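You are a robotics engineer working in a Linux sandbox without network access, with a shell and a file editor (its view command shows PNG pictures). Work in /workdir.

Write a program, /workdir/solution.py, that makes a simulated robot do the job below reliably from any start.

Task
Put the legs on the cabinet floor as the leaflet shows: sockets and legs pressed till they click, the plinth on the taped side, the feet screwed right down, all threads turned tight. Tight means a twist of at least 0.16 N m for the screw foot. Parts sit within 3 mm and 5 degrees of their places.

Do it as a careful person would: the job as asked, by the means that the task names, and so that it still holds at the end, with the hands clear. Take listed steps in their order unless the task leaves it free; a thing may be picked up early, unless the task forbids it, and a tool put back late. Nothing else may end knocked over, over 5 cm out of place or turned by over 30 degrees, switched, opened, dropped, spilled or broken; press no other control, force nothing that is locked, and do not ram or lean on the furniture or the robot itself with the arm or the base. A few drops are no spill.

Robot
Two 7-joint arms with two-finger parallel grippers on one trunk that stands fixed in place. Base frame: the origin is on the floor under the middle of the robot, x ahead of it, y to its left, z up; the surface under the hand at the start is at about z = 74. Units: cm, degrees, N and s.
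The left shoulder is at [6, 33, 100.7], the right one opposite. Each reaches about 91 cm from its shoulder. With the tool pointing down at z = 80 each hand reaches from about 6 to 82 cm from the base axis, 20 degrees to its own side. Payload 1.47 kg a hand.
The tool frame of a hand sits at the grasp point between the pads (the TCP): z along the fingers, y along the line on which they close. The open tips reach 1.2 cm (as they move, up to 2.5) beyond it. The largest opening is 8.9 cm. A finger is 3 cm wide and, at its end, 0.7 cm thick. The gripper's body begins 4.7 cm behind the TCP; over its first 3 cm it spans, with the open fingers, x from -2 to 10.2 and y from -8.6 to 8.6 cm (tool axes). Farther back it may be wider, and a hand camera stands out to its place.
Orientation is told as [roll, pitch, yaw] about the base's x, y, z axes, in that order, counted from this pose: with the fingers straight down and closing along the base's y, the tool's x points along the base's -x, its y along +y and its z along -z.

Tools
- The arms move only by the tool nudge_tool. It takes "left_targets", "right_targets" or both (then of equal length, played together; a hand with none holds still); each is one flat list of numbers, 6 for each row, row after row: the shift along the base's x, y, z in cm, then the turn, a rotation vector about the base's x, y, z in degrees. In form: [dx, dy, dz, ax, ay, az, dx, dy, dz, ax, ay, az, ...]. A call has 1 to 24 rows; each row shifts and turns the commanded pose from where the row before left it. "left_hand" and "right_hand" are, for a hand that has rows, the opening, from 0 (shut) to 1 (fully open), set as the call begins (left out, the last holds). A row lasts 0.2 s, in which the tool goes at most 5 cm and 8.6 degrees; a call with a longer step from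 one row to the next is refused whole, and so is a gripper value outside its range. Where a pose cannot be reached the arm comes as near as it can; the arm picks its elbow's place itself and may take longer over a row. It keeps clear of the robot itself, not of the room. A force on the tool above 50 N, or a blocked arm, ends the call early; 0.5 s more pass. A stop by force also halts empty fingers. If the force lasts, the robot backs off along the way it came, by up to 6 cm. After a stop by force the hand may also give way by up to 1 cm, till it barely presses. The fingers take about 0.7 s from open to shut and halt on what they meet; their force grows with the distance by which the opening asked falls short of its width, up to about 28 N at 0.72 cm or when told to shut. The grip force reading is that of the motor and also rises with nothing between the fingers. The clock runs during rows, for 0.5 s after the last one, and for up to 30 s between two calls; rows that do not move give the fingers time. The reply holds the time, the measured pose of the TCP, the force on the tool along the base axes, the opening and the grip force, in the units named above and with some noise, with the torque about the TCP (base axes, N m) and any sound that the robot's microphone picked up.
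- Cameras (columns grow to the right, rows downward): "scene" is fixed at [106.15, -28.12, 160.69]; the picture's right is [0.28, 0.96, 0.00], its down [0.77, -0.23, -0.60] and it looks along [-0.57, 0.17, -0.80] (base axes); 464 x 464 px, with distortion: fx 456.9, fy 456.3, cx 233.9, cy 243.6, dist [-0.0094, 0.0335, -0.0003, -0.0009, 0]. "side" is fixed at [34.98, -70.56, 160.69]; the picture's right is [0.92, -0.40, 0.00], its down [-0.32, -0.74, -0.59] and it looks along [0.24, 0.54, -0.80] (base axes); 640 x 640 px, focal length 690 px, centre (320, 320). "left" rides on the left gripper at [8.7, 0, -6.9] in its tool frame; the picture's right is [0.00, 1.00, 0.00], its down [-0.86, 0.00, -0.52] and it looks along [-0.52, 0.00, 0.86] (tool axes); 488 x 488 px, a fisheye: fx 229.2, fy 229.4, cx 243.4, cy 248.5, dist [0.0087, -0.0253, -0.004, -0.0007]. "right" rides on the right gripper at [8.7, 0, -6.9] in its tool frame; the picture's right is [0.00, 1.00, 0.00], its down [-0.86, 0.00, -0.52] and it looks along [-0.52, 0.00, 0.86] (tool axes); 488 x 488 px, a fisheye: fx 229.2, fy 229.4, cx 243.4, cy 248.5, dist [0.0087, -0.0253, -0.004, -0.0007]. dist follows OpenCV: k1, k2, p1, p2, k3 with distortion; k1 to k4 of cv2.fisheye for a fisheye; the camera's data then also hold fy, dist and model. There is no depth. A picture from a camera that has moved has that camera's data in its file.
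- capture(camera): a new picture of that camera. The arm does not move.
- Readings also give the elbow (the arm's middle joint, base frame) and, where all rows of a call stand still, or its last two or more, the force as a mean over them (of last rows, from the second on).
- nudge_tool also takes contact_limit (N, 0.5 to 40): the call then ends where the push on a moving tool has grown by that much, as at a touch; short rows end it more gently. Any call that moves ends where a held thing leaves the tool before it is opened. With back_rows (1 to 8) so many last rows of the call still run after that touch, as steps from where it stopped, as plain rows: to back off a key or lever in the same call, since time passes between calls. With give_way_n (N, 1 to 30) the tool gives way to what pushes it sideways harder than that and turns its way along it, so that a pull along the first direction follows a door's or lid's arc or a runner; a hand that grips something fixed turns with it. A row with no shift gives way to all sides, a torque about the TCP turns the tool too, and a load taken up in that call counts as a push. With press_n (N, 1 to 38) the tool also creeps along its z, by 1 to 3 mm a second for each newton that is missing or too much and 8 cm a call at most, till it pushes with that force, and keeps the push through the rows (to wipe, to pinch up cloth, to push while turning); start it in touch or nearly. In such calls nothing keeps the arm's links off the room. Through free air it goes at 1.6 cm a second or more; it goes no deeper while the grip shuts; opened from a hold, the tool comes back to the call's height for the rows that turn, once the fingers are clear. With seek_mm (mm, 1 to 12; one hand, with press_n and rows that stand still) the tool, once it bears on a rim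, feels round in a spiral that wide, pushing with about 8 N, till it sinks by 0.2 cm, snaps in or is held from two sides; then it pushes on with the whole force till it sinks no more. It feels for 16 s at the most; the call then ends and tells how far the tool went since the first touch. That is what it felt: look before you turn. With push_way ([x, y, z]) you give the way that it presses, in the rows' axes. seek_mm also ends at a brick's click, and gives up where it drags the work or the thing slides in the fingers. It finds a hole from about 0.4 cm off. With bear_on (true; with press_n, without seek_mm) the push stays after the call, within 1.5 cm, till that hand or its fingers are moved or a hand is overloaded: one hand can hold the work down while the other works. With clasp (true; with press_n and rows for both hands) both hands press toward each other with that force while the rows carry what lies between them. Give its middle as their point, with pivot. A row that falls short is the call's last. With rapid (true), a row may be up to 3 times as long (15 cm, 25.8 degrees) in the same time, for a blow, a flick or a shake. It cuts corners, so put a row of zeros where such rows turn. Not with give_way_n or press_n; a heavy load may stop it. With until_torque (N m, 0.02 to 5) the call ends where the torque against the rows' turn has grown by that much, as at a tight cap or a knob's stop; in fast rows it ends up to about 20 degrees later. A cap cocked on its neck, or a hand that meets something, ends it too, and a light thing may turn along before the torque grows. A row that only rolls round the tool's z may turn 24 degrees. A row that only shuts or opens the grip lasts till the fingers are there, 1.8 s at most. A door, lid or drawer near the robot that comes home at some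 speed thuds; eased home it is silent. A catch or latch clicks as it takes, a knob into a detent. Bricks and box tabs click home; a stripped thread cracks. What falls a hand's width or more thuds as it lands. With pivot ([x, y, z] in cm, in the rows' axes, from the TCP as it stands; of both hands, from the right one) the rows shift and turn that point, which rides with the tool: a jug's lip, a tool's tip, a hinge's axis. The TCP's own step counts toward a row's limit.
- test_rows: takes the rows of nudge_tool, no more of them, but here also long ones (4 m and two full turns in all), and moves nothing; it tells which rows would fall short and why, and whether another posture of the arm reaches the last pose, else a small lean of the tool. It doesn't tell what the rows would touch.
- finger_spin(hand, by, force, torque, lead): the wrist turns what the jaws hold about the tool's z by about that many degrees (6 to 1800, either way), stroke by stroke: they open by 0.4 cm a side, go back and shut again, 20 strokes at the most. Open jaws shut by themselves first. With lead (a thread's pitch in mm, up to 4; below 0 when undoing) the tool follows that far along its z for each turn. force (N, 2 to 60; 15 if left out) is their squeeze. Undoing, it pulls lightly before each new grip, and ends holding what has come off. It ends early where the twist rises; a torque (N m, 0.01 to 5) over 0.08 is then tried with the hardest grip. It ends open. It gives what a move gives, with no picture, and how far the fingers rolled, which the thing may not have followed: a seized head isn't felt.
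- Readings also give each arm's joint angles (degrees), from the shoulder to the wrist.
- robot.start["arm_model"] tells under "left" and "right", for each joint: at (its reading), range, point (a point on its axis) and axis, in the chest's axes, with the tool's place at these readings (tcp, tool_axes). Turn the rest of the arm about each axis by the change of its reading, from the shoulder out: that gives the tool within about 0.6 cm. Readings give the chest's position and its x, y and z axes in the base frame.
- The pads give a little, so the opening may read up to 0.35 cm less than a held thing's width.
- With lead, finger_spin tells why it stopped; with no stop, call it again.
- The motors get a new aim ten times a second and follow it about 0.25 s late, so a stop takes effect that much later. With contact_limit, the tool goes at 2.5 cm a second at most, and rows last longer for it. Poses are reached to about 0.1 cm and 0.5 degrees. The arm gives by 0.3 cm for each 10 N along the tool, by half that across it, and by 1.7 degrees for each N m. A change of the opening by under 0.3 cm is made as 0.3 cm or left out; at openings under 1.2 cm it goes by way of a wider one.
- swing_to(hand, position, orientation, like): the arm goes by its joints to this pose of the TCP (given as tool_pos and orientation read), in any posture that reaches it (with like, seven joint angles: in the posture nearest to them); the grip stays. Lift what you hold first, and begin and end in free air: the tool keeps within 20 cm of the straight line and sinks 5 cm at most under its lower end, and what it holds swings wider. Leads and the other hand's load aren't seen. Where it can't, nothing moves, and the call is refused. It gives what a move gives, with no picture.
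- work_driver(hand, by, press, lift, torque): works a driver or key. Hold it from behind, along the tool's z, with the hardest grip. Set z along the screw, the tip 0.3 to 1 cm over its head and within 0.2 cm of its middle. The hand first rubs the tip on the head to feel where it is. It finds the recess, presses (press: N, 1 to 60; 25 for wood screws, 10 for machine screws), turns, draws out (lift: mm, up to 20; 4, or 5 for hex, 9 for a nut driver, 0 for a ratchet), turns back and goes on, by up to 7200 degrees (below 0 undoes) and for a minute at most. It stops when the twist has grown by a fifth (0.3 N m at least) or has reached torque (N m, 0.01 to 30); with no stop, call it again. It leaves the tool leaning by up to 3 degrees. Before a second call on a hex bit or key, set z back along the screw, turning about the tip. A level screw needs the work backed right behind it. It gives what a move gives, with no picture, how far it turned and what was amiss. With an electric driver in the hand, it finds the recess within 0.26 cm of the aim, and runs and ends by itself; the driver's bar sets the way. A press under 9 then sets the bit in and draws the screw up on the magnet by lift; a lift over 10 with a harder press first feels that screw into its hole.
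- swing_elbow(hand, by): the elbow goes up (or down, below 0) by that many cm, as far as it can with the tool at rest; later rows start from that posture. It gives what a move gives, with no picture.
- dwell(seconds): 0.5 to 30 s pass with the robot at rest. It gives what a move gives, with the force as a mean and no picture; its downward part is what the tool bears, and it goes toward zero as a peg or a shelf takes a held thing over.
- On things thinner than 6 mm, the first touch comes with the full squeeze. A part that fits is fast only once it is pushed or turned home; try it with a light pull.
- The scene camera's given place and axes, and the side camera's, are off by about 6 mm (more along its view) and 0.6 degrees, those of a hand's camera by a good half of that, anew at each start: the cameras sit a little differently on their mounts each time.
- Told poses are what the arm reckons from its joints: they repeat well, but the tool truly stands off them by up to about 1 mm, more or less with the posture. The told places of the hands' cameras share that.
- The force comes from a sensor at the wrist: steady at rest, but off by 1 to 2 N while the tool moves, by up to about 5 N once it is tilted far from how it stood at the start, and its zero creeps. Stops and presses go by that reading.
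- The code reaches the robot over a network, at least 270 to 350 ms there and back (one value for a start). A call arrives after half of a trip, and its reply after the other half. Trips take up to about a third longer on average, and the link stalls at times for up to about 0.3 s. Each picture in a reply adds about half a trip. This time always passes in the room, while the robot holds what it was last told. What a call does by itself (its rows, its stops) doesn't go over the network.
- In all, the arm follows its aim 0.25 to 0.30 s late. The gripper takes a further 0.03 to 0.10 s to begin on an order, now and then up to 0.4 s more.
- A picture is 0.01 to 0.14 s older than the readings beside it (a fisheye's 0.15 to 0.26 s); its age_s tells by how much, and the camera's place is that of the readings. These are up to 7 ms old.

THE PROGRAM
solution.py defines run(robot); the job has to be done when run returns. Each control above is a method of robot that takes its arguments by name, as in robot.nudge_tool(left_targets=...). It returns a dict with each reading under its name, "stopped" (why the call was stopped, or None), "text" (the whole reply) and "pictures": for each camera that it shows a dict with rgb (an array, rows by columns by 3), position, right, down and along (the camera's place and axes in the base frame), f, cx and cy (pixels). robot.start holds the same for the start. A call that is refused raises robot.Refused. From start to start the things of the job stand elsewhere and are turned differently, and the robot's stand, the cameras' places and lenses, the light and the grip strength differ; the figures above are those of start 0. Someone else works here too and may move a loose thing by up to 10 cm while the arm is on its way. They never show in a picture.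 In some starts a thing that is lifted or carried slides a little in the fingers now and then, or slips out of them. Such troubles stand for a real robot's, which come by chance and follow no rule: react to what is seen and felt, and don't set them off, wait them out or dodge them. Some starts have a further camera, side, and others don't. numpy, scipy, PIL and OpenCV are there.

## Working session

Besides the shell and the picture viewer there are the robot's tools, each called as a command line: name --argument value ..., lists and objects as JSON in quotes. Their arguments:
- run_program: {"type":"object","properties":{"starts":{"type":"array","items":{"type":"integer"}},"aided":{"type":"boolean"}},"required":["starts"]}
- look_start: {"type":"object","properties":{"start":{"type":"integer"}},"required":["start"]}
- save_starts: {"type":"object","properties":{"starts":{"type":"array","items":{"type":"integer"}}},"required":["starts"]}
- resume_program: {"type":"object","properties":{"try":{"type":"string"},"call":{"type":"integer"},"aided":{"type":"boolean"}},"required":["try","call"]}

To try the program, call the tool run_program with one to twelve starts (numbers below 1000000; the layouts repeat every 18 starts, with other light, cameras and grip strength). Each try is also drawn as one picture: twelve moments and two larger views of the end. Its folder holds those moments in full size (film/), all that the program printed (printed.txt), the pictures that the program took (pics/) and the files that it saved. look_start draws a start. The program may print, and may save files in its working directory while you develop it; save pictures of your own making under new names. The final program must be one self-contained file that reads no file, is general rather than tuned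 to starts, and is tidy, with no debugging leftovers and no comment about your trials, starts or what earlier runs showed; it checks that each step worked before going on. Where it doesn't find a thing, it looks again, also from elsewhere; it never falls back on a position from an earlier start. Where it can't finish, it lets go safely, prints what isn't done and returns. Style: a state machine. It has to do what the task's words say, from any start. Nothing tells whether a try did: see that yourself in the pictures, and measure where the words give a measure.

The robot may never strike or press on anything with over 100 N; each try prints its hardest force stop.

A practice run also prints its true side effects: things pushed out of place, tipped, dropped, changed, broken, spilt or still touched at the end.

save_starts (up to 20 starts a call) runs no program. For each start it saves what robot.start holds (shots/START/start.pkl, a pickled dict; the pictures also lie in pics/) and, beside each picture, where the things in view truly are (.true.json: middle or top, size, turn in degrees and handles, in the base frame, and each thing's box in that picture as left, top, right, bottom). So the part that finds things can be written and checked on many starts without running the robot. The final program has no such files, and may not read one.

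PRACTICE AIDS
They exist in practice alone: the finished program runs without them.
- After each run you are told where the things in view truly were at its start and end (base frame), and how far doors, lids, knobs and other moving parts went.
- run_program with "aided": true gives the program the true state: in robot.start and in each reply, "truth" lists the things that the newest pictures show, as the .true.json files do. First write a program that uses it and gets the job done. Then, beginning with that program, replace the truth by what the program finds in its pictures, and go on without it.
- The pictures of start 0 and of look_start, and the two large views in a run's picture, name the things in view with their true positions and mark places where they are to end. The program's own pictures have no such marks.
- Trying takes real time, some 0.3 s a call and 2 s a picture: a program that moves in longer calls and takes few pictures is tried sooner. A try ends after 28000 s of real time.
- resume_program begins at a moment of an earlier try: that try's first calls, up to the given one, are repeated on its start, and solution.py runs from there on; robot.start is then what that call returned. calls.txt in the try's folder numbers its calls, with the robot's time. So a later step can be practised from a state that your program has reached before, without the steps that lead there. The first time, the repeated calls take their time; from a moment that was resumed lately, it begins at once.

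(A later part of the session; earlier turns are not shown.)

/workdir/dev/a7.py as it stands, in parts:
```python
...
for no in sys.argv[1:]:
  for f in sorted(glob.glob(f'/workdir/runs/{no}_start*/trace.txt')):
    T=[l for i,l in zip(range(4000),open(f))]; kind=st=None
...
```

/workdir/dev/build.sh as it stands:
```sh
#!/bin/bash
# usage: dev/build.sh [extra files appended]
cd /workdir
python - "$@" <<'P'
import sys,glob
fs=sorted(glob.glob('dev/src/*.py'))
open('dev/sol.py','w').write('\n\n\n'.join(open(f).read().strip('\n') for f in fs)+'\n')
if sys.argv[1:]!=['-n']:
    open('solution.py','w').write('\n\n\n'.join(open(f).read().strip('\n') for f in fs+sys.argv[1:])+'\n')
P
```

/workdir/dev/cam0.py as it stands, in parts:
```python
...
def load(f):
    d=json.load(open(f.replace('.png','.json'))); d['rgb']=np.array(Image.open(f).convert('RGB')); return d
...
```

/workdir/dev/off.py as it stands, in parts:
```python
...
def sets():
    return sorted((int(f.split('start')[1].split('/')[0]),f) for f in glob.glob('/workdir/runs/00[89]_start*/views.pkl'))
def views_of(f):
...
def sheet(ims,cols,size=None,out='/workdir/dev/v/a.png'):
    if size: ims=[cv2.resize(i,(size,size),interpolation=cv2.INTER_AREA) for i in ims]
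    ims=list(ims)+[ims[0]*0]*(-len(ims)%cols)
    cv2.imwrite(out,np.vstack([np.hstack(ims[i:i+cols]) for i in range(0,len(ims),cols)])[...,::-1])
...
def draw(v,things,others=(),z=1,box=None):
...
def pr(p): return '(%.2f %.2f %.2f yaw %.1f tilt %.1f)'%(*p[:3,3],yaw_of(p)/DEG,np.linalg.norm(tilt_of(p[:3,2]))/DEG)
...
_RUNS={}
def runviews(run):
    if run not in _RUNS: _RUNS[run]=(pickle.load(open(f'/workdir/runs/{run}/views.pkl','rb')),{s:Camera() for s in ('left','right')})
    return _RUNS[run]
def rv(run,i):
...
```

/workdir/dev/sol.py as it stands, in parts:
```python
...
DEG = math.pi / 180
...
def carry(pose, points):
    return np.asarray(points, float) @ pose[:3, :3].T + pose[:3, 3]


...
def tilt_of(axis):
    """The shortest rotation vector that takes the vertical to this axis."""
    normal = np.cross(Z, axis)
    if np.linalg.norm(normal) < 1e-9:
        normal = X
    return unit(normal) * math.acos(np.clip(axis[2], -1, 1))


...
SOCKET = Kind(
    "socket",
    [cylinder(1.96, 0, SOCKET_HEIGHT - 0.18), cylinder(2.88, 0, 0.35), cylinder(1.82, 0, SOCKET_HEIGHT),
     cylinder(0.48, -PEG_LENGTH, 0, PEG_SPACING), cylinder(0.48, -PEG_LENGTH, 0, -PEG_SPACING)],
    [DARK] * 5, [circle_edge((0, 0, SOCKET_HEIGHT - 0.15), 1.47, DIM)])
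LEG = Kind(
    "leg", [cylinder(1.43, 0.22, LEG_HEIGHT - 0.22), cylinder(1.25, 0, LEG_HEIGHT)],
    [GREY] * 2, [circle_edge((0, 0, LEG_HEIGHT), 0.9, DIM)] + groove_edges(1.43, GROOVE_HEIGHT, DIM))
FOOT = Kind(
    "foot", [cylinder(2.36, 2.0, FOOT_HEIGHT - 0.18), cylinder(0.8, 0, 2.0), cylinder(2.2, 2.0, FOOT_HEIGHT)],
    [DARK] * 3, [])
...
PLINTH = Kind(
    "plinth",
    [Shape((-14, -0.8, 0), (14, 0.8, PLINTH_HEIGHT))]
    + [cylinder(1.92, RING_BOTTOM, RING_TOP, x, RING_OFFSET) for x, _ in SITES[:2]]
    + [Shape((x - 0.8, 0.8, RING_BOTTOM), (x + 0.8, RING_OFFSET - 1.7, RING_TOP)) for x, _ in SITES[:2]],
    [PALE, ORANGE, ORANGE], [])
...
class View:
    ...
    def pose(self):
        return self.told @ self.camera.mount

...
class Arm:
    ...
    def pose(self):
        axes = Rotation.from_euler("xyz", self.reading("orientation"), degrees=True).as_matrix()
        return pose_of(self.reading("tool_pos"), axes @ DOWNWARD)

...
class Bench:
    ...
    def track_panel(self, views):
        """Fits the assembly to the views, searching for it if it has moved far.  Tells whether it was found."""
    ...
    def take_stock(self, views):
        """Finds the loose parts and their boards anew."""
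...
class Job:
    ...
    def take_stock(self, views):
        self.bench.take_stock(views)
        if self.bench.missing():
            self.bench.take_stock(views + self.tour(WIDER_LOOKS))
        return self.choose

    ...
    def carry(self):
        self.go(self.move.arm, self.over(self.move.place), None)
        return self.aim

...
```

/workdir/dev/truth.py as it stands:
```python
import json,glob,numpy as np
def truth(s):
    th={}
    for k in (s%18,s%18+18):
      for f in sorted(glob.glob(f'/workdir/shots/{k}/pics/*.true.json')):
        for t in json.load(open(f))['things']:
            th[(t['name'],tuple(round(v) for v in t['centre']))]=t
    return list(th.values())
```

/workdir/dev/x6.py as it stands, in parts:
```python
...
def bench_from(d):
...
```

run_program --starts '[0,3,6,9,13,16]' --aided true

```text
start 0: the program ran to its end; ended at 576 s after 327 calls; force stops 0; side effects: none; picture: runs/016_start0/film.png
truly, at the start (base frame, cm): cabinet floor panel middle [55.1, -15.5, 74.9], turned 86.0 degrees; plinth board middle [56.5, -46.1, 79.8], turned 0.0 degrees; leg socket middle [45.4, 19.3, 77.2], turned -90.0 degrees; cabinet leg middle [45.4, 8.5, 79.3], turned -90.0 degrees; screw foot middle [45.4, -36.3, 76.3], turned -90.0 degrees; leg socket middle [52.8, 19.3, 77.2], turned -90.0 degrees; cabinet leg middle [52.8, 8.5, 79.3], turned -90.0 degrees; screw foot middle [52.8, -36.3, 76.3], turned -90.0 degrees; leg socket middle [60.2, 19.3, 77.2], turned -90.0 degrees; cabinet leg middle [60.2, 8.5, 79.3], turned -90.0 degrees; screw foot middle [60.2, -36.3, 76.3], turned -90.0 degrees; leg socket middle [67.6, 19.3, 77.2], turned -90.0 degrees; cabinet leg middle [75.1, 14.7, 75.4], turned -6.0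 degrees; screw foot middle [67.6, -36.3, 76.3], turned -90.0 degrees; leg board middle [56.5, 14.5, 75.2], turned -90.0 degrees; foot board middle [56.5, -42.5, 76.1], turned -90.0 degrees
truly, at the end (base frame, cm): cabinet floor panel middle [55.1, -15.5, 74.9], turned 86.0 degrees; plinth board middle [65.1, -31.7, 80.9], turned 40.0 degrees; leg socket middle [45.3, 19.3, 77.2], turned -90.0 degrees; cabinet leg middle [54.9, 2.4, 76.5], turned -81.0 degrees; screw foot middle [45.4, -36.2, 76.3], turned -90.0 degrees; leg socket middle [52.7, 19.3, 77.2], turned -90.0 degrees; cabinet leg middle [54.0, -16.2, 77.2], turned -89.0 degrees; screw foot middle [52.8, -36.3, 76.3], turned -90.0 degrees; leg socket middle [50.7, 0.8, 76.4], turned 36.0 degrees; cabinet leg middle [58.6, -2.7, 77.2], turned -117.0 degrees; screw foot middle [60.2, -36.3, 76.4], turned -87.0 degrees; leg socket middle [66.4, -1.5, 76.6], turned -58.0 degrees; cabinet leg middle [75.1, 14.7, 75.4], turned -6.0 degrees; screw foot middle [67.6, -36.2, 76.5], turned -86.0 degrees; foot board middle [56.5, -42.5, 76.1], turned -90.0 degrees; leg board middle [56.5, 14.5, 75.2], turned -90.0 degrees
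208 Setback: the foot is not where it was
226 Setback: the foot is not where it was

start 3: the program ran to its end; ended at 598 s after 346 calls; force stops 0; side effects: lg foot0 on the floor; picture: runs/016_start3/film.png
truly, at the start (base frame, cm): cabinet floor panel middle [62.0, -13.0, 74.9], turned -88.0 degrees; plinth board middle [63.8, -45.8, 79.8], turned 6.0 degrees; leg socket middle [50.4, 19.3, 77.2], turned -90.0 degrees; cabinet leg middle [50.4, 8.5, 79.3], turned -90.0 degrees; screw foot middle [51.7, -37.3, 76.3], turned -84.0 degrees; leg socket middle [57.8, 19.3, 77.2], turned -90.0 degrees; cabinet leg middle [57.8, 8.5, 79.3], turned -90.0 degrees; screw foot middle [59.0, -36.5, 76.3], turned -84.0 degrees; leg socket middle [65.2, 19.3, 77.2], turned -90.0 degrees; cabinet leg middle [65.2, 8.5, 79.3], turned -90.0 degrees; screw foot middle [66.4, -35.7, 76.3], turned -84.0 degrees; leg socket middle [72.6, 19.3, 77.2], turned -90.0 degrees; cabinet leg middle [79.7, 12.1, 75.4], turned 12.0 degrees; screw foot middle [73.8, -34.9, 76.3], turned -84.0 degrees; leg board middle [61.5, 14.5, 75.2], turned -90.0 degrees; foot board middle [63.4, -42.3, 76.1], turned -84.0 degrees
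truly, at the end (base frame, cm): cabinet floor panel middle [62.0, -13.0, 74.9], turned -88.0 degrees; plinth board middle [54.5, -13.2, 77.5], turned -88.0 degrees; leg socket middle [56.5, -9.8, 77.7], turned -90.0 degrees; cabinet leg middle [64.2, -14.3, 77.2], turned -131.0 degrees; screw foot middle [-19.5, -77.6, 1.6], turned 87.0 degrees; leg socket middle [65.8, -7.3, 77.8], turned -89.0 degrees; cabinet leg middle [59.2, 11.3, 77.8], turned -6.0 degrees; screw foot middle [80.5, -27.2, 76.4], turned -7.0 degrees; leg socket middle [65.2, 19.3, 77.2], turned -89.0 degrees; cabinet leg middle [65.2, 8.5, 79.3], turned -92.0 degrees; screw foot middle [62.8, -28.8, 76.6], turned 67.0 degrees; leg socket middle [70.9, 1.5, 76.7], turned -80.0 degrees; cabinet leg middle [79.7, 12.1, 75.4], turned 12.0 degrees; screw foot middle [77.1, -39.9, 78.0], turned 137.0 degrees; foot board middle [63.4, -42.3, 76.1], turned -84.0 degrees

start 6: the program ran to its end; ended at 598 s after 331 calls; force stops 0; side effects: none; picture: runs/016_start6/film.png
truly, at the start (base frame, cm): cabinet floor panel middle [55.8, -13.1, 74.9], turned -90.0 degrees; plinth board middle [57.4, -45.2, 79.8], turned 5.0 degrees; leg socket middle [45.4, 19.3, 77.2], turned -90.0 degrees; cabinet leg middle [45.4, 8.5, 79.3], turned -90.0 degrees; screw foot middle [45.4, -36.5, 76.3], turned -85.0 degrees; leg socket middle [52.8, 19.3, 77.2], turned -90.0 degrees; cabinet leg middle [52.8, 8.5, 79.3], turned -90.0 degrees; screw foot middle [52.8, -35.9, 76.3], turned -85.0 degrees; leg socket middle [60.2, 19.3, 77.2], turned -90.0 degrees; cabinet leg middle [60.2, 8.5, 79.3], turned -90.0 degrees; screw foot middle [60.2, -35.2, 76.3], turned -85.0 degrees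; leg socket middle [67.6, 19.3, 77.2], turned -90.0 degrees; cabinet leg middle [74.6, 12.2, 75.4], turned -6.0 degrees; screw foot middle [67.5, -34.5, 76.3], turned -85.0 degrees; leg board middle [56.5, 14.5, 75.2], turned -90.0 degrees; foot board middle [57.1, -41.7, 76.1], turned -85.0 degrees
truly, at the end (base frame, cm): cabinet floor panel middle [55.8, -13.1, 74.9], turned -90.0 degrees; plinth board middle [45.4, -26.8, 80.3], turned -59.0 degrees; leg socket middle [48.7, -5.5, 78.2], turned 45.0 degrees; cabinet leg middle [60.6, -2.2, 79.7], turned -95.0 degrees; screw foot middle [45.3, -36.7, 76.3], turned -92.0 degrees; leg socket middle [53.5, 14.4, 78.4], turned -90.0 degrees; cabinet leg middle [61.2, -11.1, 77.2], turned -169.0 degrees; screw foot middle [52.8, -36.0, 76.4], turned -99.0 degrees; leg socket middle [73.8, 10.2, 77.5], turned -104.0 degrees; cabinet leg middle [57.7, -0.5, 77.2], turned 142.0 degrees; screw foot middle [83.4, -62.5, 75.6], turned 145.0 degrees; leg socket middle [67.6, 19.4, 77.2], turned -90.0 degrees; cabinet leg middle [76.2, 12.0, 75.4], turned -7.0 degrees; screw foot middle [60.7, -28.9, 76.6], turned 107.0 degrees; foot board middle [57.1, -41.7, 76.1], turned -85.0 degrees; leg board middle [56.5, 14.5, 75.2], turned -90.0 degrees
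219 Setback: the foot is not where it was

start 9: the program ran to its end; ended at 553 s after 326 calls; force stops 0; side effects: none; picture: runs/016_start9/film.png
truly, at the start (base frame, cm): cabinet floor panel middle [64.9, -9.3, 74.9], turned -174.0 degrees; plinth board middle [64.5, -41.2, 79.8], turned 2.0 degrees; leg socket middle [56.7, 25.0, 77.2], turned -93.0 degrees; cabinet leg middle [56.2, 14.2, 79.3], turned -93.0 degrees; screw foot middle [53.0, -31.9, 76.3], turned -88.0 degrees; leg socket middle [64.1, 24.6, 77.2], turned -93.0 degrees; cabinet leg middle [63.6, 13.8, 79.3], turned -93.0 degrees; screw foot middle [60.4, -31.6, 76.3], turned -88.0 degrees; leg socket middle [71.5, 24.2, 77.2], turned -93.0 degrees; cabinet leg middle [71.0, 13.4, 79.3], turned -93.0 degrees; screw foot middle [67.8, -31.3, 76.3], turned -88.0 degrees; leg socket middle [78.9, 23.8, 77.2], turned -93.0 degrees; cabinet leg middle [86.0, 17.5, 75.4], turned 2.0 degrees; screw foot middle [80.9, -30.0, 75.6], turned -158.0 degrees; leg board middle [67.6, 19.6, 75.2], turned -93.0 degrees; foot board middle [64.3, -37.7, 76.1], turned -88.0 degrees
truly, at the end (base frame, cm):

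start 13: the program ran to its end; ended at 527 s after 315 calls; force stops 0; side effects: lg socket0 on the floor; picture: runs/016_start13/film.png
truly, at the start (base frame, cm): cabinet floor panel middle [55.8, -2.2, 74.9], turned -1.0 degrees; plinth board middle [57.8, -34.8, 79.8], turned -3.0 degrees; leg socket middle [45.9, 29.4, 77.2], turned -90.0 degrees; cabinet leg middle [46.0, 18.6, 79.3], turned -90.0 degrees; screw foot middle [47.2, -24.4, 76.3], turned -93.0 degrees; leg socket middle [53.3, 29.5, 77.2], turned -90.0 degrees; cabinet leg middle [53.4, 18.7, 79.3], turned -90.0 degrees; screw foot middle [54.6, -24.8, 76.3], turned -93.0 degrees; leg socket middle [60.7, 29.5, 77.2], turned -90.0 degrees; cabinet leg middle [60.8, 18.7, 79.3], turned -90.0 degrees; screw foot middle [62.0, -25.2, 76.3], turned -93.0 degrees; leg socket middle [68.1, 29.5, 77.2], turned -90.0 degrees; cabinet leg middle [74.9, 17.4, 75.4], turned -14.0 degrees; screw foot middle [69.4, -25.6, 76.3], turned -93.0 degrees; foot board middle [58.0, -31.2, 76.1], turned -93.0 degrees; leg board middle [57.1, 24.7, 75.2], turned -90.0 degrees
truly, at the end (base frame, cm): cabinet floor panel middle [55.8, -2.2, 74.9], turned -1.0 degrees; plinth board middle [59.2, -15.1, 76.6], turned -3.0 degrees; leg socket middle [33.8, 22.9, 1.9], turned 3.0 degrees; cabinet leg middle [45.9, 8.1, 77.2], turned -178.0 degrees; screw foot middle [47.2, -24.4, 76.3], turned -100.0 degrees; leg socket middle [64.6, 7.8, 77.8], turned -175.0 degrees; cabinet leg middle [50.3, 9.6, 77.2], turned -1.0 degrees; screw foot middle [54.5, -24.8, 76.3], turned -94.0 degrees; leg socket middle [60.7, 29.5, 77.2], turned -90.0 degrees; cabinet leg middle [62.1, 15.5, 80.3], turned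 -88.0 degrees; screw foot middle [62.1, -25.3, 76.3], turned -97.0 degrees; leg socket middle [67.7, 17.5, 77.9], turned -114.0 degrees; cabinet leg middle [74.9, 17.4, 75.4], turned -14.0 degrees; screw foot middle [69.5, -25.7, 76.3], turned -95.0 degrees; foot board middle [58.0, -31.2, 76.1], turned -93.0 degrees; leg board middle [57.1, 24.7, 75.2], turned -90.0 degrees

start 16: the program ran to its end; ended at 523 s after 314 calls; force stops 0; side effects: lg leg0 on the floor; picture: runs/016_start16/film.png
truly, at the start (base frame, cm): cabinet floor panel middle [60.0, -18.6, 74.9], turned -88.0 degrees; plinth board middle [62.2, -52.4, 79.8], turned 6.0 degrees; leg socket middle [50.4, 14.3, 77.2], turned -90.0 degrees; cabinet leg middle [50.4, 3.5, 79.3], turned -90.0 degrees; screw foot middle [50.2, -43.8, 76.3], turned -84.0 degrees; leg socket middle [57.8, 14.3, 77.2], turned -90.0 degrees; cabinet leg middle [57.8, 3.5, 79.3], turned -90.0 degrees; screw foot middle [57.6, -43.1, 76.3], turned -84.0 degrees; leg socket middle [65.2, 14.3, 77.2], turned -90.0 degrees; cabinet leg middle [65.2, 3.5, 79.3], turned -90.0 degrees; screw foot middle [64.9, -42.4, 76.3], turned -84.0 degrees; leg socket middle [72.6, 14.3, 77.2], turned -90.0 degrees; cabinet leg middle [80.1, 5.7, 75.4], turned -5.0 degrees; screw foot middle [72.3, -41.6, 76.3], turned -84.0 degrees; leg board middle [61.5, 9.5, 75.2], turned -90.0 degrees
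truly, at the end (base frame, cm): cabinet floor panel middle [60.0, -18.6, 74.9], turned -88.0 degrees; plinth board middle [59.3, -45.2, 78.3], turned -11.0 degrees; leg socket middle [52.0, -15.2, 77.8], turned -88.0 degrees; cabinet leg middle [23.5, 14.0, 1.4], turned -146.0 degrees; screw foot middle [50.1, -43.7, 76.3], turned -87.0 degrees; leg socket middle [60.8, 7.5, 78.3], turned -92.0 degrees; cabinet leg middle [54.9, 0.7, 77.8], turned -172.0 degrees; screw foot middle [57.6, -43.1, 76.3], turned -84.0 degrees; leg socket middle [62.5, 5.1, 80.4], turned -104.0 degrees; cabinet leg middle [65.7, 3.1, 79.4], turned -89.0 degrees; screw foot middle [64.9, -42.4, 76.3], turned -84.0 degrees; leg socket middle [69.1, -2.7, 77.7], turned -96.0 degrees; cabinet leg middle [80.1, 5.7, 75.4], turned -5.0 degrees; screw foot middle [72.3, -41.6, 76.3], turned -84.0 degrees; foot board middle [61.9, -48.9, 76.1], turned -84.0 degrees
157 Setback: the leg is not where it was
```

```bash
cd /workdir; cat > dev/a8.py <<'E'
"""a8.py RUNNO: true poses at the end of the drop runs"""
import sys,glob,pickle,math
for f in sorted(glob.glob(f'/workdir/runs/{sys.argv[1]}_start*/views.pkl')):
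    L=[d for d in pickle.load(open(f,'rb')) if d['tag']=='survey']; seen=[]
    for d in L:
        for t in d['truth'] or []:
            if t['name'] in ('leg socket','cabinet leg','screw foot','plinth board') and not any(t['name']==s['name'] and math.dist(t['centre'],s['centre'])<0.5 for s in seen): seen.append(t)
    print(f.split('/')[3], ' | '.join(n+' '+' '.join('%d/%.1f'%(t['tilt'],t['centre'][2]) for t in seen if n in t['name']) for n in ('socket','cabinet leg','foot','plinth')))
    print('    heights',' '.join(l.split()[1][0]+l.split()[4] for l in open(f.replace('views.pkl','trace.txt')) if l.startswith('DROP')))
E
python dev/a8.py 016; cat dev/mont.py | head -5; cat dev/off.py | head -50
```

```text
016_start0 socket 0/77.2 0/77.2 113/76.4 43/76.6 | cabinet leg 71/76.5 90/77.2 89/77.2 90/75.4 | foot 0/76.3 0/76.3 5/76.4 9/76.5 | plinth 80/80.9
    heights s81.35 s84.41 s81.38 s85.86 l81.18 l81.19 l81.27 p85.78 f82.58
016_start13 socket 24/1.9 0/77.8 0/77.2 17/77.9 | cabinet leg 90/77.2 89/77.2 0/80.3 90/75.4 | foot 0/76.3 0/76.3 0/76.3 0/76.3 | plinth 19/76.6
    heights s81.38 s85.84 s81.32 s81.51 l81.17 l81.23 l81.17 p82.69
016_start16 socket 0/77.8 23/78.3 36/80.4 23/77.7 | cabinet leg 90/1.4 89/77.8 10/79.4 90/75.4 | foot 0/76.3 0/76.3 0/76.3 0/76.3 | plinth 30/78.3
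    heights s84.47 s85.91 s85.81 s85.86 l81.16 l81.23 p82.72
016_start3 socket 24/77.7 0/77.8 0/77.2 35/76.7 | cabinet leg 90/77.2 89/77.8 0/79.3 90/75.4 | foot 180/1.6 90/76.4 149/76.6 180/78.0 | plinth 34/77.5
    heights s85.95 s81.40 s85.96 s85.86 l81.23 l80.35 l80.39 p82.70 f88.53 f88.63 f88.64 f88.62
016_start6 socket 113/78.2 0/78.4 5/77.5 0/77.2 | cabinet leg 0/79.7 90/77.2 90/77.2 90/75.4 | foot 0/76.3 5/76.4 49/75.6 149/76.6 | plinth 102/80.3
    heights s85.89 s85.89 s85.91 s81.43 l81.18 l81.13 l81.17 p82.84 f88.46 f88.49
016_start9 socket 0/77.2 24/77.7 0/86.7 24/77.7 | cabinet leg 0/79.3 0/79.3 0/79.3 90/75.4 | foot 0/76.3 0/76.3 0/76.3 50/75.6 | plinth 0/79.8
    heights s83.68 s83.33 s85.88 s85.88 l81.22 l81.21 l80.40 p85.74 f85.71 f85.59 f88.53
import sys
from PIL import Image
def mont(files, out='dev/v/a.png', size=730, cols=2, gamma=0.75):
    rows=(len(files)+cols-1)//cols
    W=Image.new('RGB',(cols*size,rows*size))
import sys,glob,pickle,numpy as np,cv2
sys.path.insert(0,'/workdir/dev')
from sol import *
import sol
from truth import truth
class FakeArm0:
    def __init__(s,side): s.side=side; s.mount=np.eye(4); s.gains=np.ones(3)/140
def sets():
    return sorted((int(f.split('start')[1].split('/')[0]),f) for f in glob.glob('/workdir/runs/00[89]_start*/views.pkl'))
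def views_of(f):
    L=pickle.load(open(f,'rb')); arms={s:Camera() for s in ('left','right')}
    V=[]
    for v in L:
        scr=[s.at(v['tool']) for s in finger_shapes(v['width'])+PALM]+[s.at(v['other']) for s in finger_shapes(8.9)+PALM+WRIST]
        w=View(v['pic'],arms[v['side']],scr); w.side=v["side"]; w.tag=v['tag']; w.tool=v['tool']; V.append(w)
    return V,arms
def sheet(ims,cols,size=None,out='/workdir/dev/v/a.png'):
    if size: ims=[cv2.resize(i,(size,size),interpolation=cv2.INTER_AREA) for i in ims]
    ims=list(ims)+[ims[0]*0]*(-len(ims)%cols)
    cv2.imwrite(out,np.vstack([np.hstack(ims[i:i+cols]) for i in range(0,len(ims),cols)])[...,::-1])
def true_panel(s):
    t=[t for t in truth(s) if 'panel' in t['name']][0]
    return flat_pose(t['centre'][0],t['centre'][1],75.8,t['yaw']*DEG)
def draw(v,things,others=(),z=1,box=None):
    im=(255*np.clip(v.rgb/2.0,0,1)**0.7).astype(np.uint8)
    im=cv2.resize(im,None,fx=z,fy=z,interpolation=cv2.INTER_CUBIC)
    for t in things:
        oth=[s for o in things if o is not t for s in o.shapes]+list(others)
        for m in matches_of([t],[v],oth,0.2):
            ok=m.weights*(np.abs(m.misses())<1.2)>0.5
            for p,k in zip(m.pixels(),ok): cv2.circle(im,tuple(int(round(x*16)) for x in (p+0.5)*z-0.5),16 if z>1 else 10,(0,255,0) if k else (255,0,0),-1,cv2.LINE_AA,4)
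    return im
def pr(p): return '(%.2f %.2f %.2f yaw %.1f tilt %.1f)'%(*p[:3,3],yaw_of(p)/DEG,np.linalg.norm(tilt_of(p[:3,2]))/DEG)
KINDS={k.name:k for k in (PANEL,SOCKET,LEG,FOOT,PLINTH,LEAFLET,BOARD)}
def loaded(s):
    V,cams=views_of(dict(sets())[s]); m,th=pickle.load(open('/workdir/dev/v/found.pkl','rb'))[s]
    for c,x in zip(cams.values(),m): c.mount=x
    return V,[Thing(KINDS[n],p) for n,p in th]
def true_parts(s):
    out=[]
    for t in truth(s):
        n=t['name'].split()[-1]
        if n in('socket','leg','foot') and t['tilt']==0:
            k=KINDS[n]; z={'socket':76.4,'leg':75.4,'foot':round(t['centre'][2]-1.6,1)}[n]
            out.append(Thing(k,flat_pose(*t['centre'][:2],z,t['yaw']*DEG)))
    return out
_RUNS={}
def runviews(run):
    if run not in _RUNS: _RUNS[run]=(pickle.load(open(f'/workdir/runs/{run}/views.pkl','rb')),{s:Camera() for s in ('left','right')})
    return _RUNS[run]
```

```bash
cd /workdir; sed -n 51,80p dev/off.py; cat dev/x7.py; sed -n 125,138p dev/src/30_camera.py; sed -n 178,268p dev/src/30_camera.py; python -c "
import pickle
L=pickle.load(open('/workdir/runs/016_start3/views.pkl','rb')); print([t for t in L[-1]['truth']][:2]); print([t for d in L[-8:] for t in d['truth'] if 'plinth' in t['name']][:1])"
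```

```text
def rv(run,i):
    L,cams=runviews(run); v=L[i]; cam=cams[v['side']]
    def mk(v):
        cam.mount=v['mount']
        scr=[s.at(v['tool']) for s in finger_shapes(v['width'])+PALM]+[s.at(v['other']) for s in finger_shapes(8.9)+PALM+WRIST]
        return View(v['pic'],cam,scr)
    if cam.gains is None: mk([u for u in L if u['side']==v['side']][0])
    w=mk(v); w.d=v; w.things=[Thing(KINDS[n],p) for n,p in v['things']]; w.part=w.things[v['part']] if v['part'] is not None else None
    if v['held'] is not None: w.part.pose=v['tool']@v['held']
    return w
def crop(v,im,pt,half,z):
    c=(v.project(np.array([pt]))[0]*z).astype(int); im=np.pad(im,((half,half),(half,half),(0,0)))
    c=np.clip(c,0,im.shape[0]-2*half-1)
    return im[c[1]:c[1]+2*half,c[0]:c[0]+2*half].copy()
def dim_mask(v,im):
    m=cv2.resize(v.is_open.astype(np.uint8),im.shape[1::-1],interpolation=cv2.INTER_NEAREST)
    e=cv2.morphologyEx(m,cv2.MORPH_GRADIENT,np.ones((2,2),np.uint8))>0; im[e]=(255,255,0); return im
"""re-run take_stock on a survey of an old run"""
from x6 import *
_MID = {SOCKET: (0, 0, 0.85), LEG: (0, 0, 3.9), FOOT: (0, 0, 1.6), PLINTH: (0, 2.8, 3.4)}
N={'leg socket': SOCKET, 'cabinet leg': LEG, 'screw foot': FOOT, 'plinth board': PLINTH}
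for a in sys.argv[1:]:
    run,k=a.split(':'); r=surveys(run)[int(k)]; V=[rv(run,i) for i in r]; B=bench_from(V[0].d); t=time.time()
    ok=B.track_panel(V); B.take_stock(V); T=[x for v in V for x in (v.d['truth'] or [])]
    print(a,ok,'%.0fs'%(time.time()-t),'fitted',[(k.name[0],s) for k,s in B.fitted],'missing',[k.name for k in B.missing()])
    for p in B.loose:
        if not is_in_slot(p) and p.kind is not PLINTH and T:
            c=carry(p.pose,_MID[p.kind]); tt=min((t for t in T if N.get(t['name']) is p.kind),key=lambda t:math.dist(t['centre'],c))
            print('   ',p.kind.name,pr(p.pose),'err',np.round(c-tt['centre'],2),'true',tt['yaw'],tt['tilt'])
        elif not is_in_slot(p): print('   ',p.kind.name,pr(p.pose))
    off._RUNS.clear()
        """From 1 on white or taped faces to -1 on wood; 0 where it is too dark to tell."""
        return (2 * ramp(self.warmth, 0.28, 0.14) - 1) * ramp(self.channels["light"], 0.3, 0.6)


def mean_over(views, images, points, masks=None, doubt=0.2):
    """The mean of the views' images at the points, drawn toward zero where few views show them."""
    total, count = np.zeros(points.shape[:-1]), np.full(points.shape[:-1], doubt)
    for view, image, mask in zip(views, images, masks or [view.is_open for view in views]):
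        pixels = view.project(points)
        weight = view.pick(mask, pixels) * (25 / np.maximum(np.linalg.norm(points - view.eye, axis=-1), 25)) ** 2
        total += weight * view.pick(image, pixels)
        count += weight
    return total / count



class Match:
    """Where one view shows steps of colour near a thing's edges."""

    def __init__(self, thing, view, edges, reach):
        self.thing, self.view = thing, view
        self.points, along, outward = (
            np.concatenate([getattr(edge, name) for edge in edges]) for name in ("points", "along", "outward"))
        pixels = self.pixels()
        self.normals = unit(view.project(carry(thing.pose, self.points + 0.05 * along)) - pixels)[:, ::-1] * (1, -1)
        beside = view.project(carry(thing.pose, self.points + 0.05 * outward)) - pixels
        self.normals *= np.sign((beside * self.normals).sum(axis=1))[:, None]
        self.scale = view.focus[0] / np.linalg.norm(carry(thing.pose, self.points) - view.eye, axis=1)
        spans = np.clip(reach * self.scale, 2.0, 30)[:, None]
        offsets = np.arange(-math.ceil(spans.max()) - 1.5, math.ceil(spans.max()) + 1.6, 0.5)
        lines = pixels[:, None] + offsets[:, None] * self.normals[:, None]
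        cuts = np.cumsum([len(edge.points) for edge in edges])[:-1]
        steps = np.concatenate([view.steps(edge.look, part) for edge, part in zip(edges, np.split(lines, cuts))])
        before, step, after, offsets = steps[:, :-2], steps[:, 1:-1], steps[:, 2:], offsets[3:-3]
        usable = (step >= before) & (step > after) & (np.abs(offsets) <= spans) & view.pick(view.is_open, lines[:, 3:-3])
        best = (np.arange(len(pixels)), np.argmax(usable * step * (1 - 0.6 * (offsets / spans) ** 2), axis=1))
        shift = (before - after)[best] / np.minimum((before + after - 2 * step)[best], -1e-6)
        self.found = pixels + (offsets[best[1]] + np.clip(shift, -1, 1) / 4)[:, None] * self.normals
        self.weights = usable[best] * ramp(step[best], 0.03, 0.12)

    def pixels(self):
        return self.view.project(carry(self.thing.pose, self.points))

    def misses(self):
        return ((self.pixels() - self.found) * self.normals).sum(axis=1)


def matches_of(things, views, others, reach):
    matches = []
    for thing, view in itertools.product(things, views):
        edges = edges_in_view(thing, view, list(others) + shapes_of(t for t in things if t is not thing))
        if edges:
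            matches.append(Match(thing, view, edges, reach))
    return matches


def agreement(things, views, others=()):
    """The share of the things' edges that the views show where they should be."""
    matches = matches_of(things, views, others, 0.2)
    hits = sum((match.weights * ramp(np.abs(match.misses()) - 0.05 * match.scale, 1.6, 0.6)).sum() for match in matches)
    return hits / max(sum(len(match.points) for match in matches), 16)


def adjust(apply, slack, things, views, others, reach):
    """Finds the values for apply, of about the size of slack, that lay the things' edges on the views' edges."""
    values, free = np.zeros(len(slack)), np.flatnonzero(slack)
    for stage in (reach, reach * 0.6, reach * 0.35, min(reach * 0.2, 0.2), 0.12):
        matches = matches_of(things, views, others, stage)
        if not matches:
            break

        def misses(trial):
            apply(trial)
            return np.concatenate([match.misses() for match in matches])

        weights = np.concatenate([match.weights for match in matches])
        widths = np.maximum(np.concatenate([match.scale for match in matches]) * stage * 0.4, 0.7)
        now = misses(values)
        slopes = np.stack([(misses(values + slack * (np.arange(len(slack)) == index) * 0.01) - now) / 0.01
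                           for index in free], axis=1)
        known, change = values[free] / slack[free], np.zeros(len(free))
        for _ in range(5):
            trust = weights / (1 + ((now + slopes @ change) / widths) ** 2) / (2 * widths) ** 2
            change = -np.linalg.solve(slopes.T @ (slopes * trust[:, None]) + np.eye(len(free)),
                                      slopes.T @ (trust * now) + known)
        values[free] += change * slack[free]
        apply(values)


def moved(pose, values, about, axes=np.eye(3)):
    return shifted(turned(pose, axes @ values[3:6], about), axes @ values[:3])


def fit(things, views, others, slack, reach=1.0, axes=np.eye(3)):
    """Moves the things as one onto their edges in the views, along and about the axes.  Gives the agreement."""
    starts, middle = [thing.pose for thing in things], things[0].middle

    def apply(values):
        motion = moved(np.eye(4), values, middle, axes)
        for thing, start in zip(things, starts):
            thing.pose = motion @ start

    adjust(apply, np.array(slack, float), things, views, others, reach)
    return agreement(things, views, others)

[{'name': 'cabinet floor panel', 'centre': [62.0, -13.0, 74.9], 'size': [28.0, 27.0, 1.8], 'yaw': -88.0, 'tilt': 0, 'foot_top_z': [74.0, 75.8]}, {'name': 'plinth board', 'centre': [54.5, -13.2, 77.5], 'size': [28.0, 7.2, 6.8], 'yaw': -88.0, 'tilt': 34, 'foot_top_z': [72.6, 82.3]}]
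[{'name': 'plinth board', 'centre': [54.5, -13.2, 77.5], 'size': [28.0, 7.2, 6.8], 'yaw': -88.0, 'tilt': 34, 'foot_top_z': [72.6, 82.3]}]
```

```bash
cd /workdir/dev; cat > x11.py <<'E'
"""x11.py [starts]: find the fallen parts of the drop runs (016) and compare with the truth"""
from x6 import *
import off
_MID = {SOCKET: (0, 0, 0.85), LEG: (0, 0, 3.9), FOOT: (0, 0, 1.6), PLINTH: (0, 2.8, 3.4)}
N={'leg socket': SOCKET, 'cabinet leg': LEG, 'screw foot': FOOT, 'plinth board': PLINTH}
def tilt(p): return np.linalg.norm(tilt_of(p.pose[:3,2]))/DEG
def load(run,n=14):
    L,_=runviews(run); r=[i for i,d in enumerate(L) if d['tag']=='survey']; S=[[i for i in r if L[i]['side']==s] for s in ('left','right')]
    V=[rv(run,i) for s in S for i in s[:7]] if n==14 else [rv(run,i) for i in r]
    d=[d for d in L if d['tag']=='pick'][0]; B=bench_from(d); T=[]
    for i in r:
        for t in L[i]['truth'] or []:
            if t['name'] in N and not any(t['name']==s['name'] and math.dist(t['centre'],s['centre'])<0.5 for s in T): T.append(t)
    return V,B,T
def compare(B,T):
    left=list(B.loose)
    for t in T:
        k=N[t['name']]; p=min((p for p in left if p.kind is k),key=lambda p:math.dist(carry(p.pose,_MID[k]),t['centre']),default=None)
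        e=math.dist(carry(p.pose,_MID[k]),t['centre']) if p else 9
        if e<3: left.remove(p)
        if t['centre'][2]>50 and (e>0.3 or abs(tilt(p)-t['tilt'])>5): print('   ',k.name,t['centre'],'tilt',t['tilt'],'->','MISSED' if e>=3 else 'err %.2f tilt %.0f'%(e,tilt(p)))
    for p in left: print('    FALSE',p.kind.name,pr(p.pose))
if __name__=='__main__':
  for s in sys.argv[1:]:
    run='016_start'+s; V,B,T=load(run); t=time.time()
    B.track_panel(V); B.take_stock(V); print(s,'%.0fs'%(time.time()-t),len(B.loose),'of',len(T),[(k.name,s) for k,s in B.fitted]); compare(B,T)
    pickle.dump([(t.kind.name,t.pose) for t in B.things],open(f'v/drop{s}.pkl','wb'))
    sheet([draw(v,B.things) for v in (V[1],V[3],V[4],V[8],V[10],V[11])],3,out=f'v/drop{s}.png')
    off._RUNS.clear()
E
grep -n "def bench_from" -A8 x6.py; cd ..; dev/build.sh -n; cd dev; (python x11.py 0 3 6 > /tmp/a.txt 2>&1 &); python x11.py 9 13 16; sleep 5; cat /tmp/a.txt
```

```text
4:def bench_from(d):
5-    B=Bench(); T=[Thing(KINDS[n],p.copy()) for n,p in d['things']]; B.panel=T[0]
6-    for t in T[1:]:
7-        if t.kind is LEAFLET: B.leaflet=t
8-        elif t.kind is BOARD: B.boards[B.boards.index(None)]=t
9-        else:
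10-            s=[i for i in range(len(SEATS[t.kind])) if gap(B.seat(t.kind,i),t.pose)<0.05 and t.pose[2,3]-B.seat(t.kind,i)[2,3]<1.25]
11-            if s and B.leaflet is None: B.fitted[t.kind,s[0]]=t; B.home.add((t.kind,s[0]))
12-            else: B.loose.append(t)
9 19s 11 of 13 []
    plinth [64.5, -41.2, 79.8] tilt 0 -> MISSED
    leg [56.2, 14.2, 79.3] tilt 0 -> MISSED
    foot [53.0, -31.9, 76.3] tilt 0 -> MISSED
    socket [75.1, -4.0, 77.7] tilt 24 -> err 0.29 tilt 0
    socket [63.9, 11.9, 86.7] tilt 0 -> MISSED
    leg [71.0, 13.4, 79.3] tilt 0 -> MISSED
    foot [67.8, -31.3, 76.3] tilt 0 -> MISSED
    socket [60.1, -14.4, 77.7] tilt 24 -> err 0.40 tilt 0
    FALSE socket (59.72 6.51 76.80 yaw 180.0 tilt 180.0)
    FALSE foot (56.59 -27.56 74.61 yaw 66.3 tilt 50.0)
    FALSE leg (68.25 7.31 74.00 yaw 0.0 tilt 0.0)
    FALSE foot (68.14 -37.67 74.70 yaw 0.0 tilt 0.0)
13 21s 10 of 13 []
    plinth [59.2, -15.1, 76.6] tilt 19 -> MISSED
    leg [50.3, 9.6, 77.2] tilt 89 -> MISSED
    socket [67.7, 17.5, 77.9] tilt 17 -> err 0.55 tilt 24
16 16s 8 of 13 []
    plinth [59.3, -45.2, 78.3] tilt 30 -> MISSED
    foot [50.1, -43.7, 76.3] tilt 0 -> MISSED
    socket [62.5, 5.1, 80.4] tilt 36 -> MISSED
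    leg [65.7, 3.1, 79.4] tilt 10 -> MISSED
    socket [69.1, -2.7, 77.7] tilt 23 -> MISSED
    FALSE foot (69.41 -2.98 74.70 yaw 0.0 tilt 0.0)
0 24s 8 of 13 []
    plinth [65.1, -31.7, 80.9] tilt 80 -> MISSED
    leg [54.9, 2.4, 76.5] tilt 71 -> MISSED
    leg [54.0, -16.2, 77.2] tilt 90 -> MISSED
    leg [58.6, -2.7, 77.2] tilt 89 -> MISSED
    foot [60.2, -36.3, 76.4] tilt 5 -> MISSED
    socket [66.4, -1.5, 76.6] tilt 43 -> MISSED
    foot [67.6, -36.2, 76.5] tilt 9 -> err 0.24 tilt 0
    FALSE foot (66.50 -1.89 74.70 yaw 0.0 tilt 0.0)
3 15s 10 of 13 []
    plinth [54.5, -13.2, 77.5] tilt 34 -> MISSED
    leg [64.2, -14.3, 77.2] tilt 90 -> MISSED
    foot [80.5, -27.2, 76.4] tilt 90 -> err 1.03 tilt 50
    foot [62.8, -28.8, 76.6] tilt 149 -> err 1.39 tilt 50
    socket [70.9, 1.5, 76.7] tilt 35 -> MISSED
    foot [77.1, -39.9, 78.0] tilt 180 -> err 1.71 tilt 0
    FALSE foot (70.80 1.76 74.70 yaw 0.0 tilt 0.0)
6 19s 9 of 13 []
    plinth [45.4, -26.8, 80.3] tilt 102 -> MISSED
    leg [60.6, -2.2, 79.7] tilt 0 -> MISSED
    foot [52.8, -36.0, 76.4] tilt 5 -> MISSED
    leg [76.2, 12.0, 75.4] tilt 90 -> MISSED
    foot [60.7, -28.9, 76.6] tilt 149 -> err 0.93 tilt 180
```

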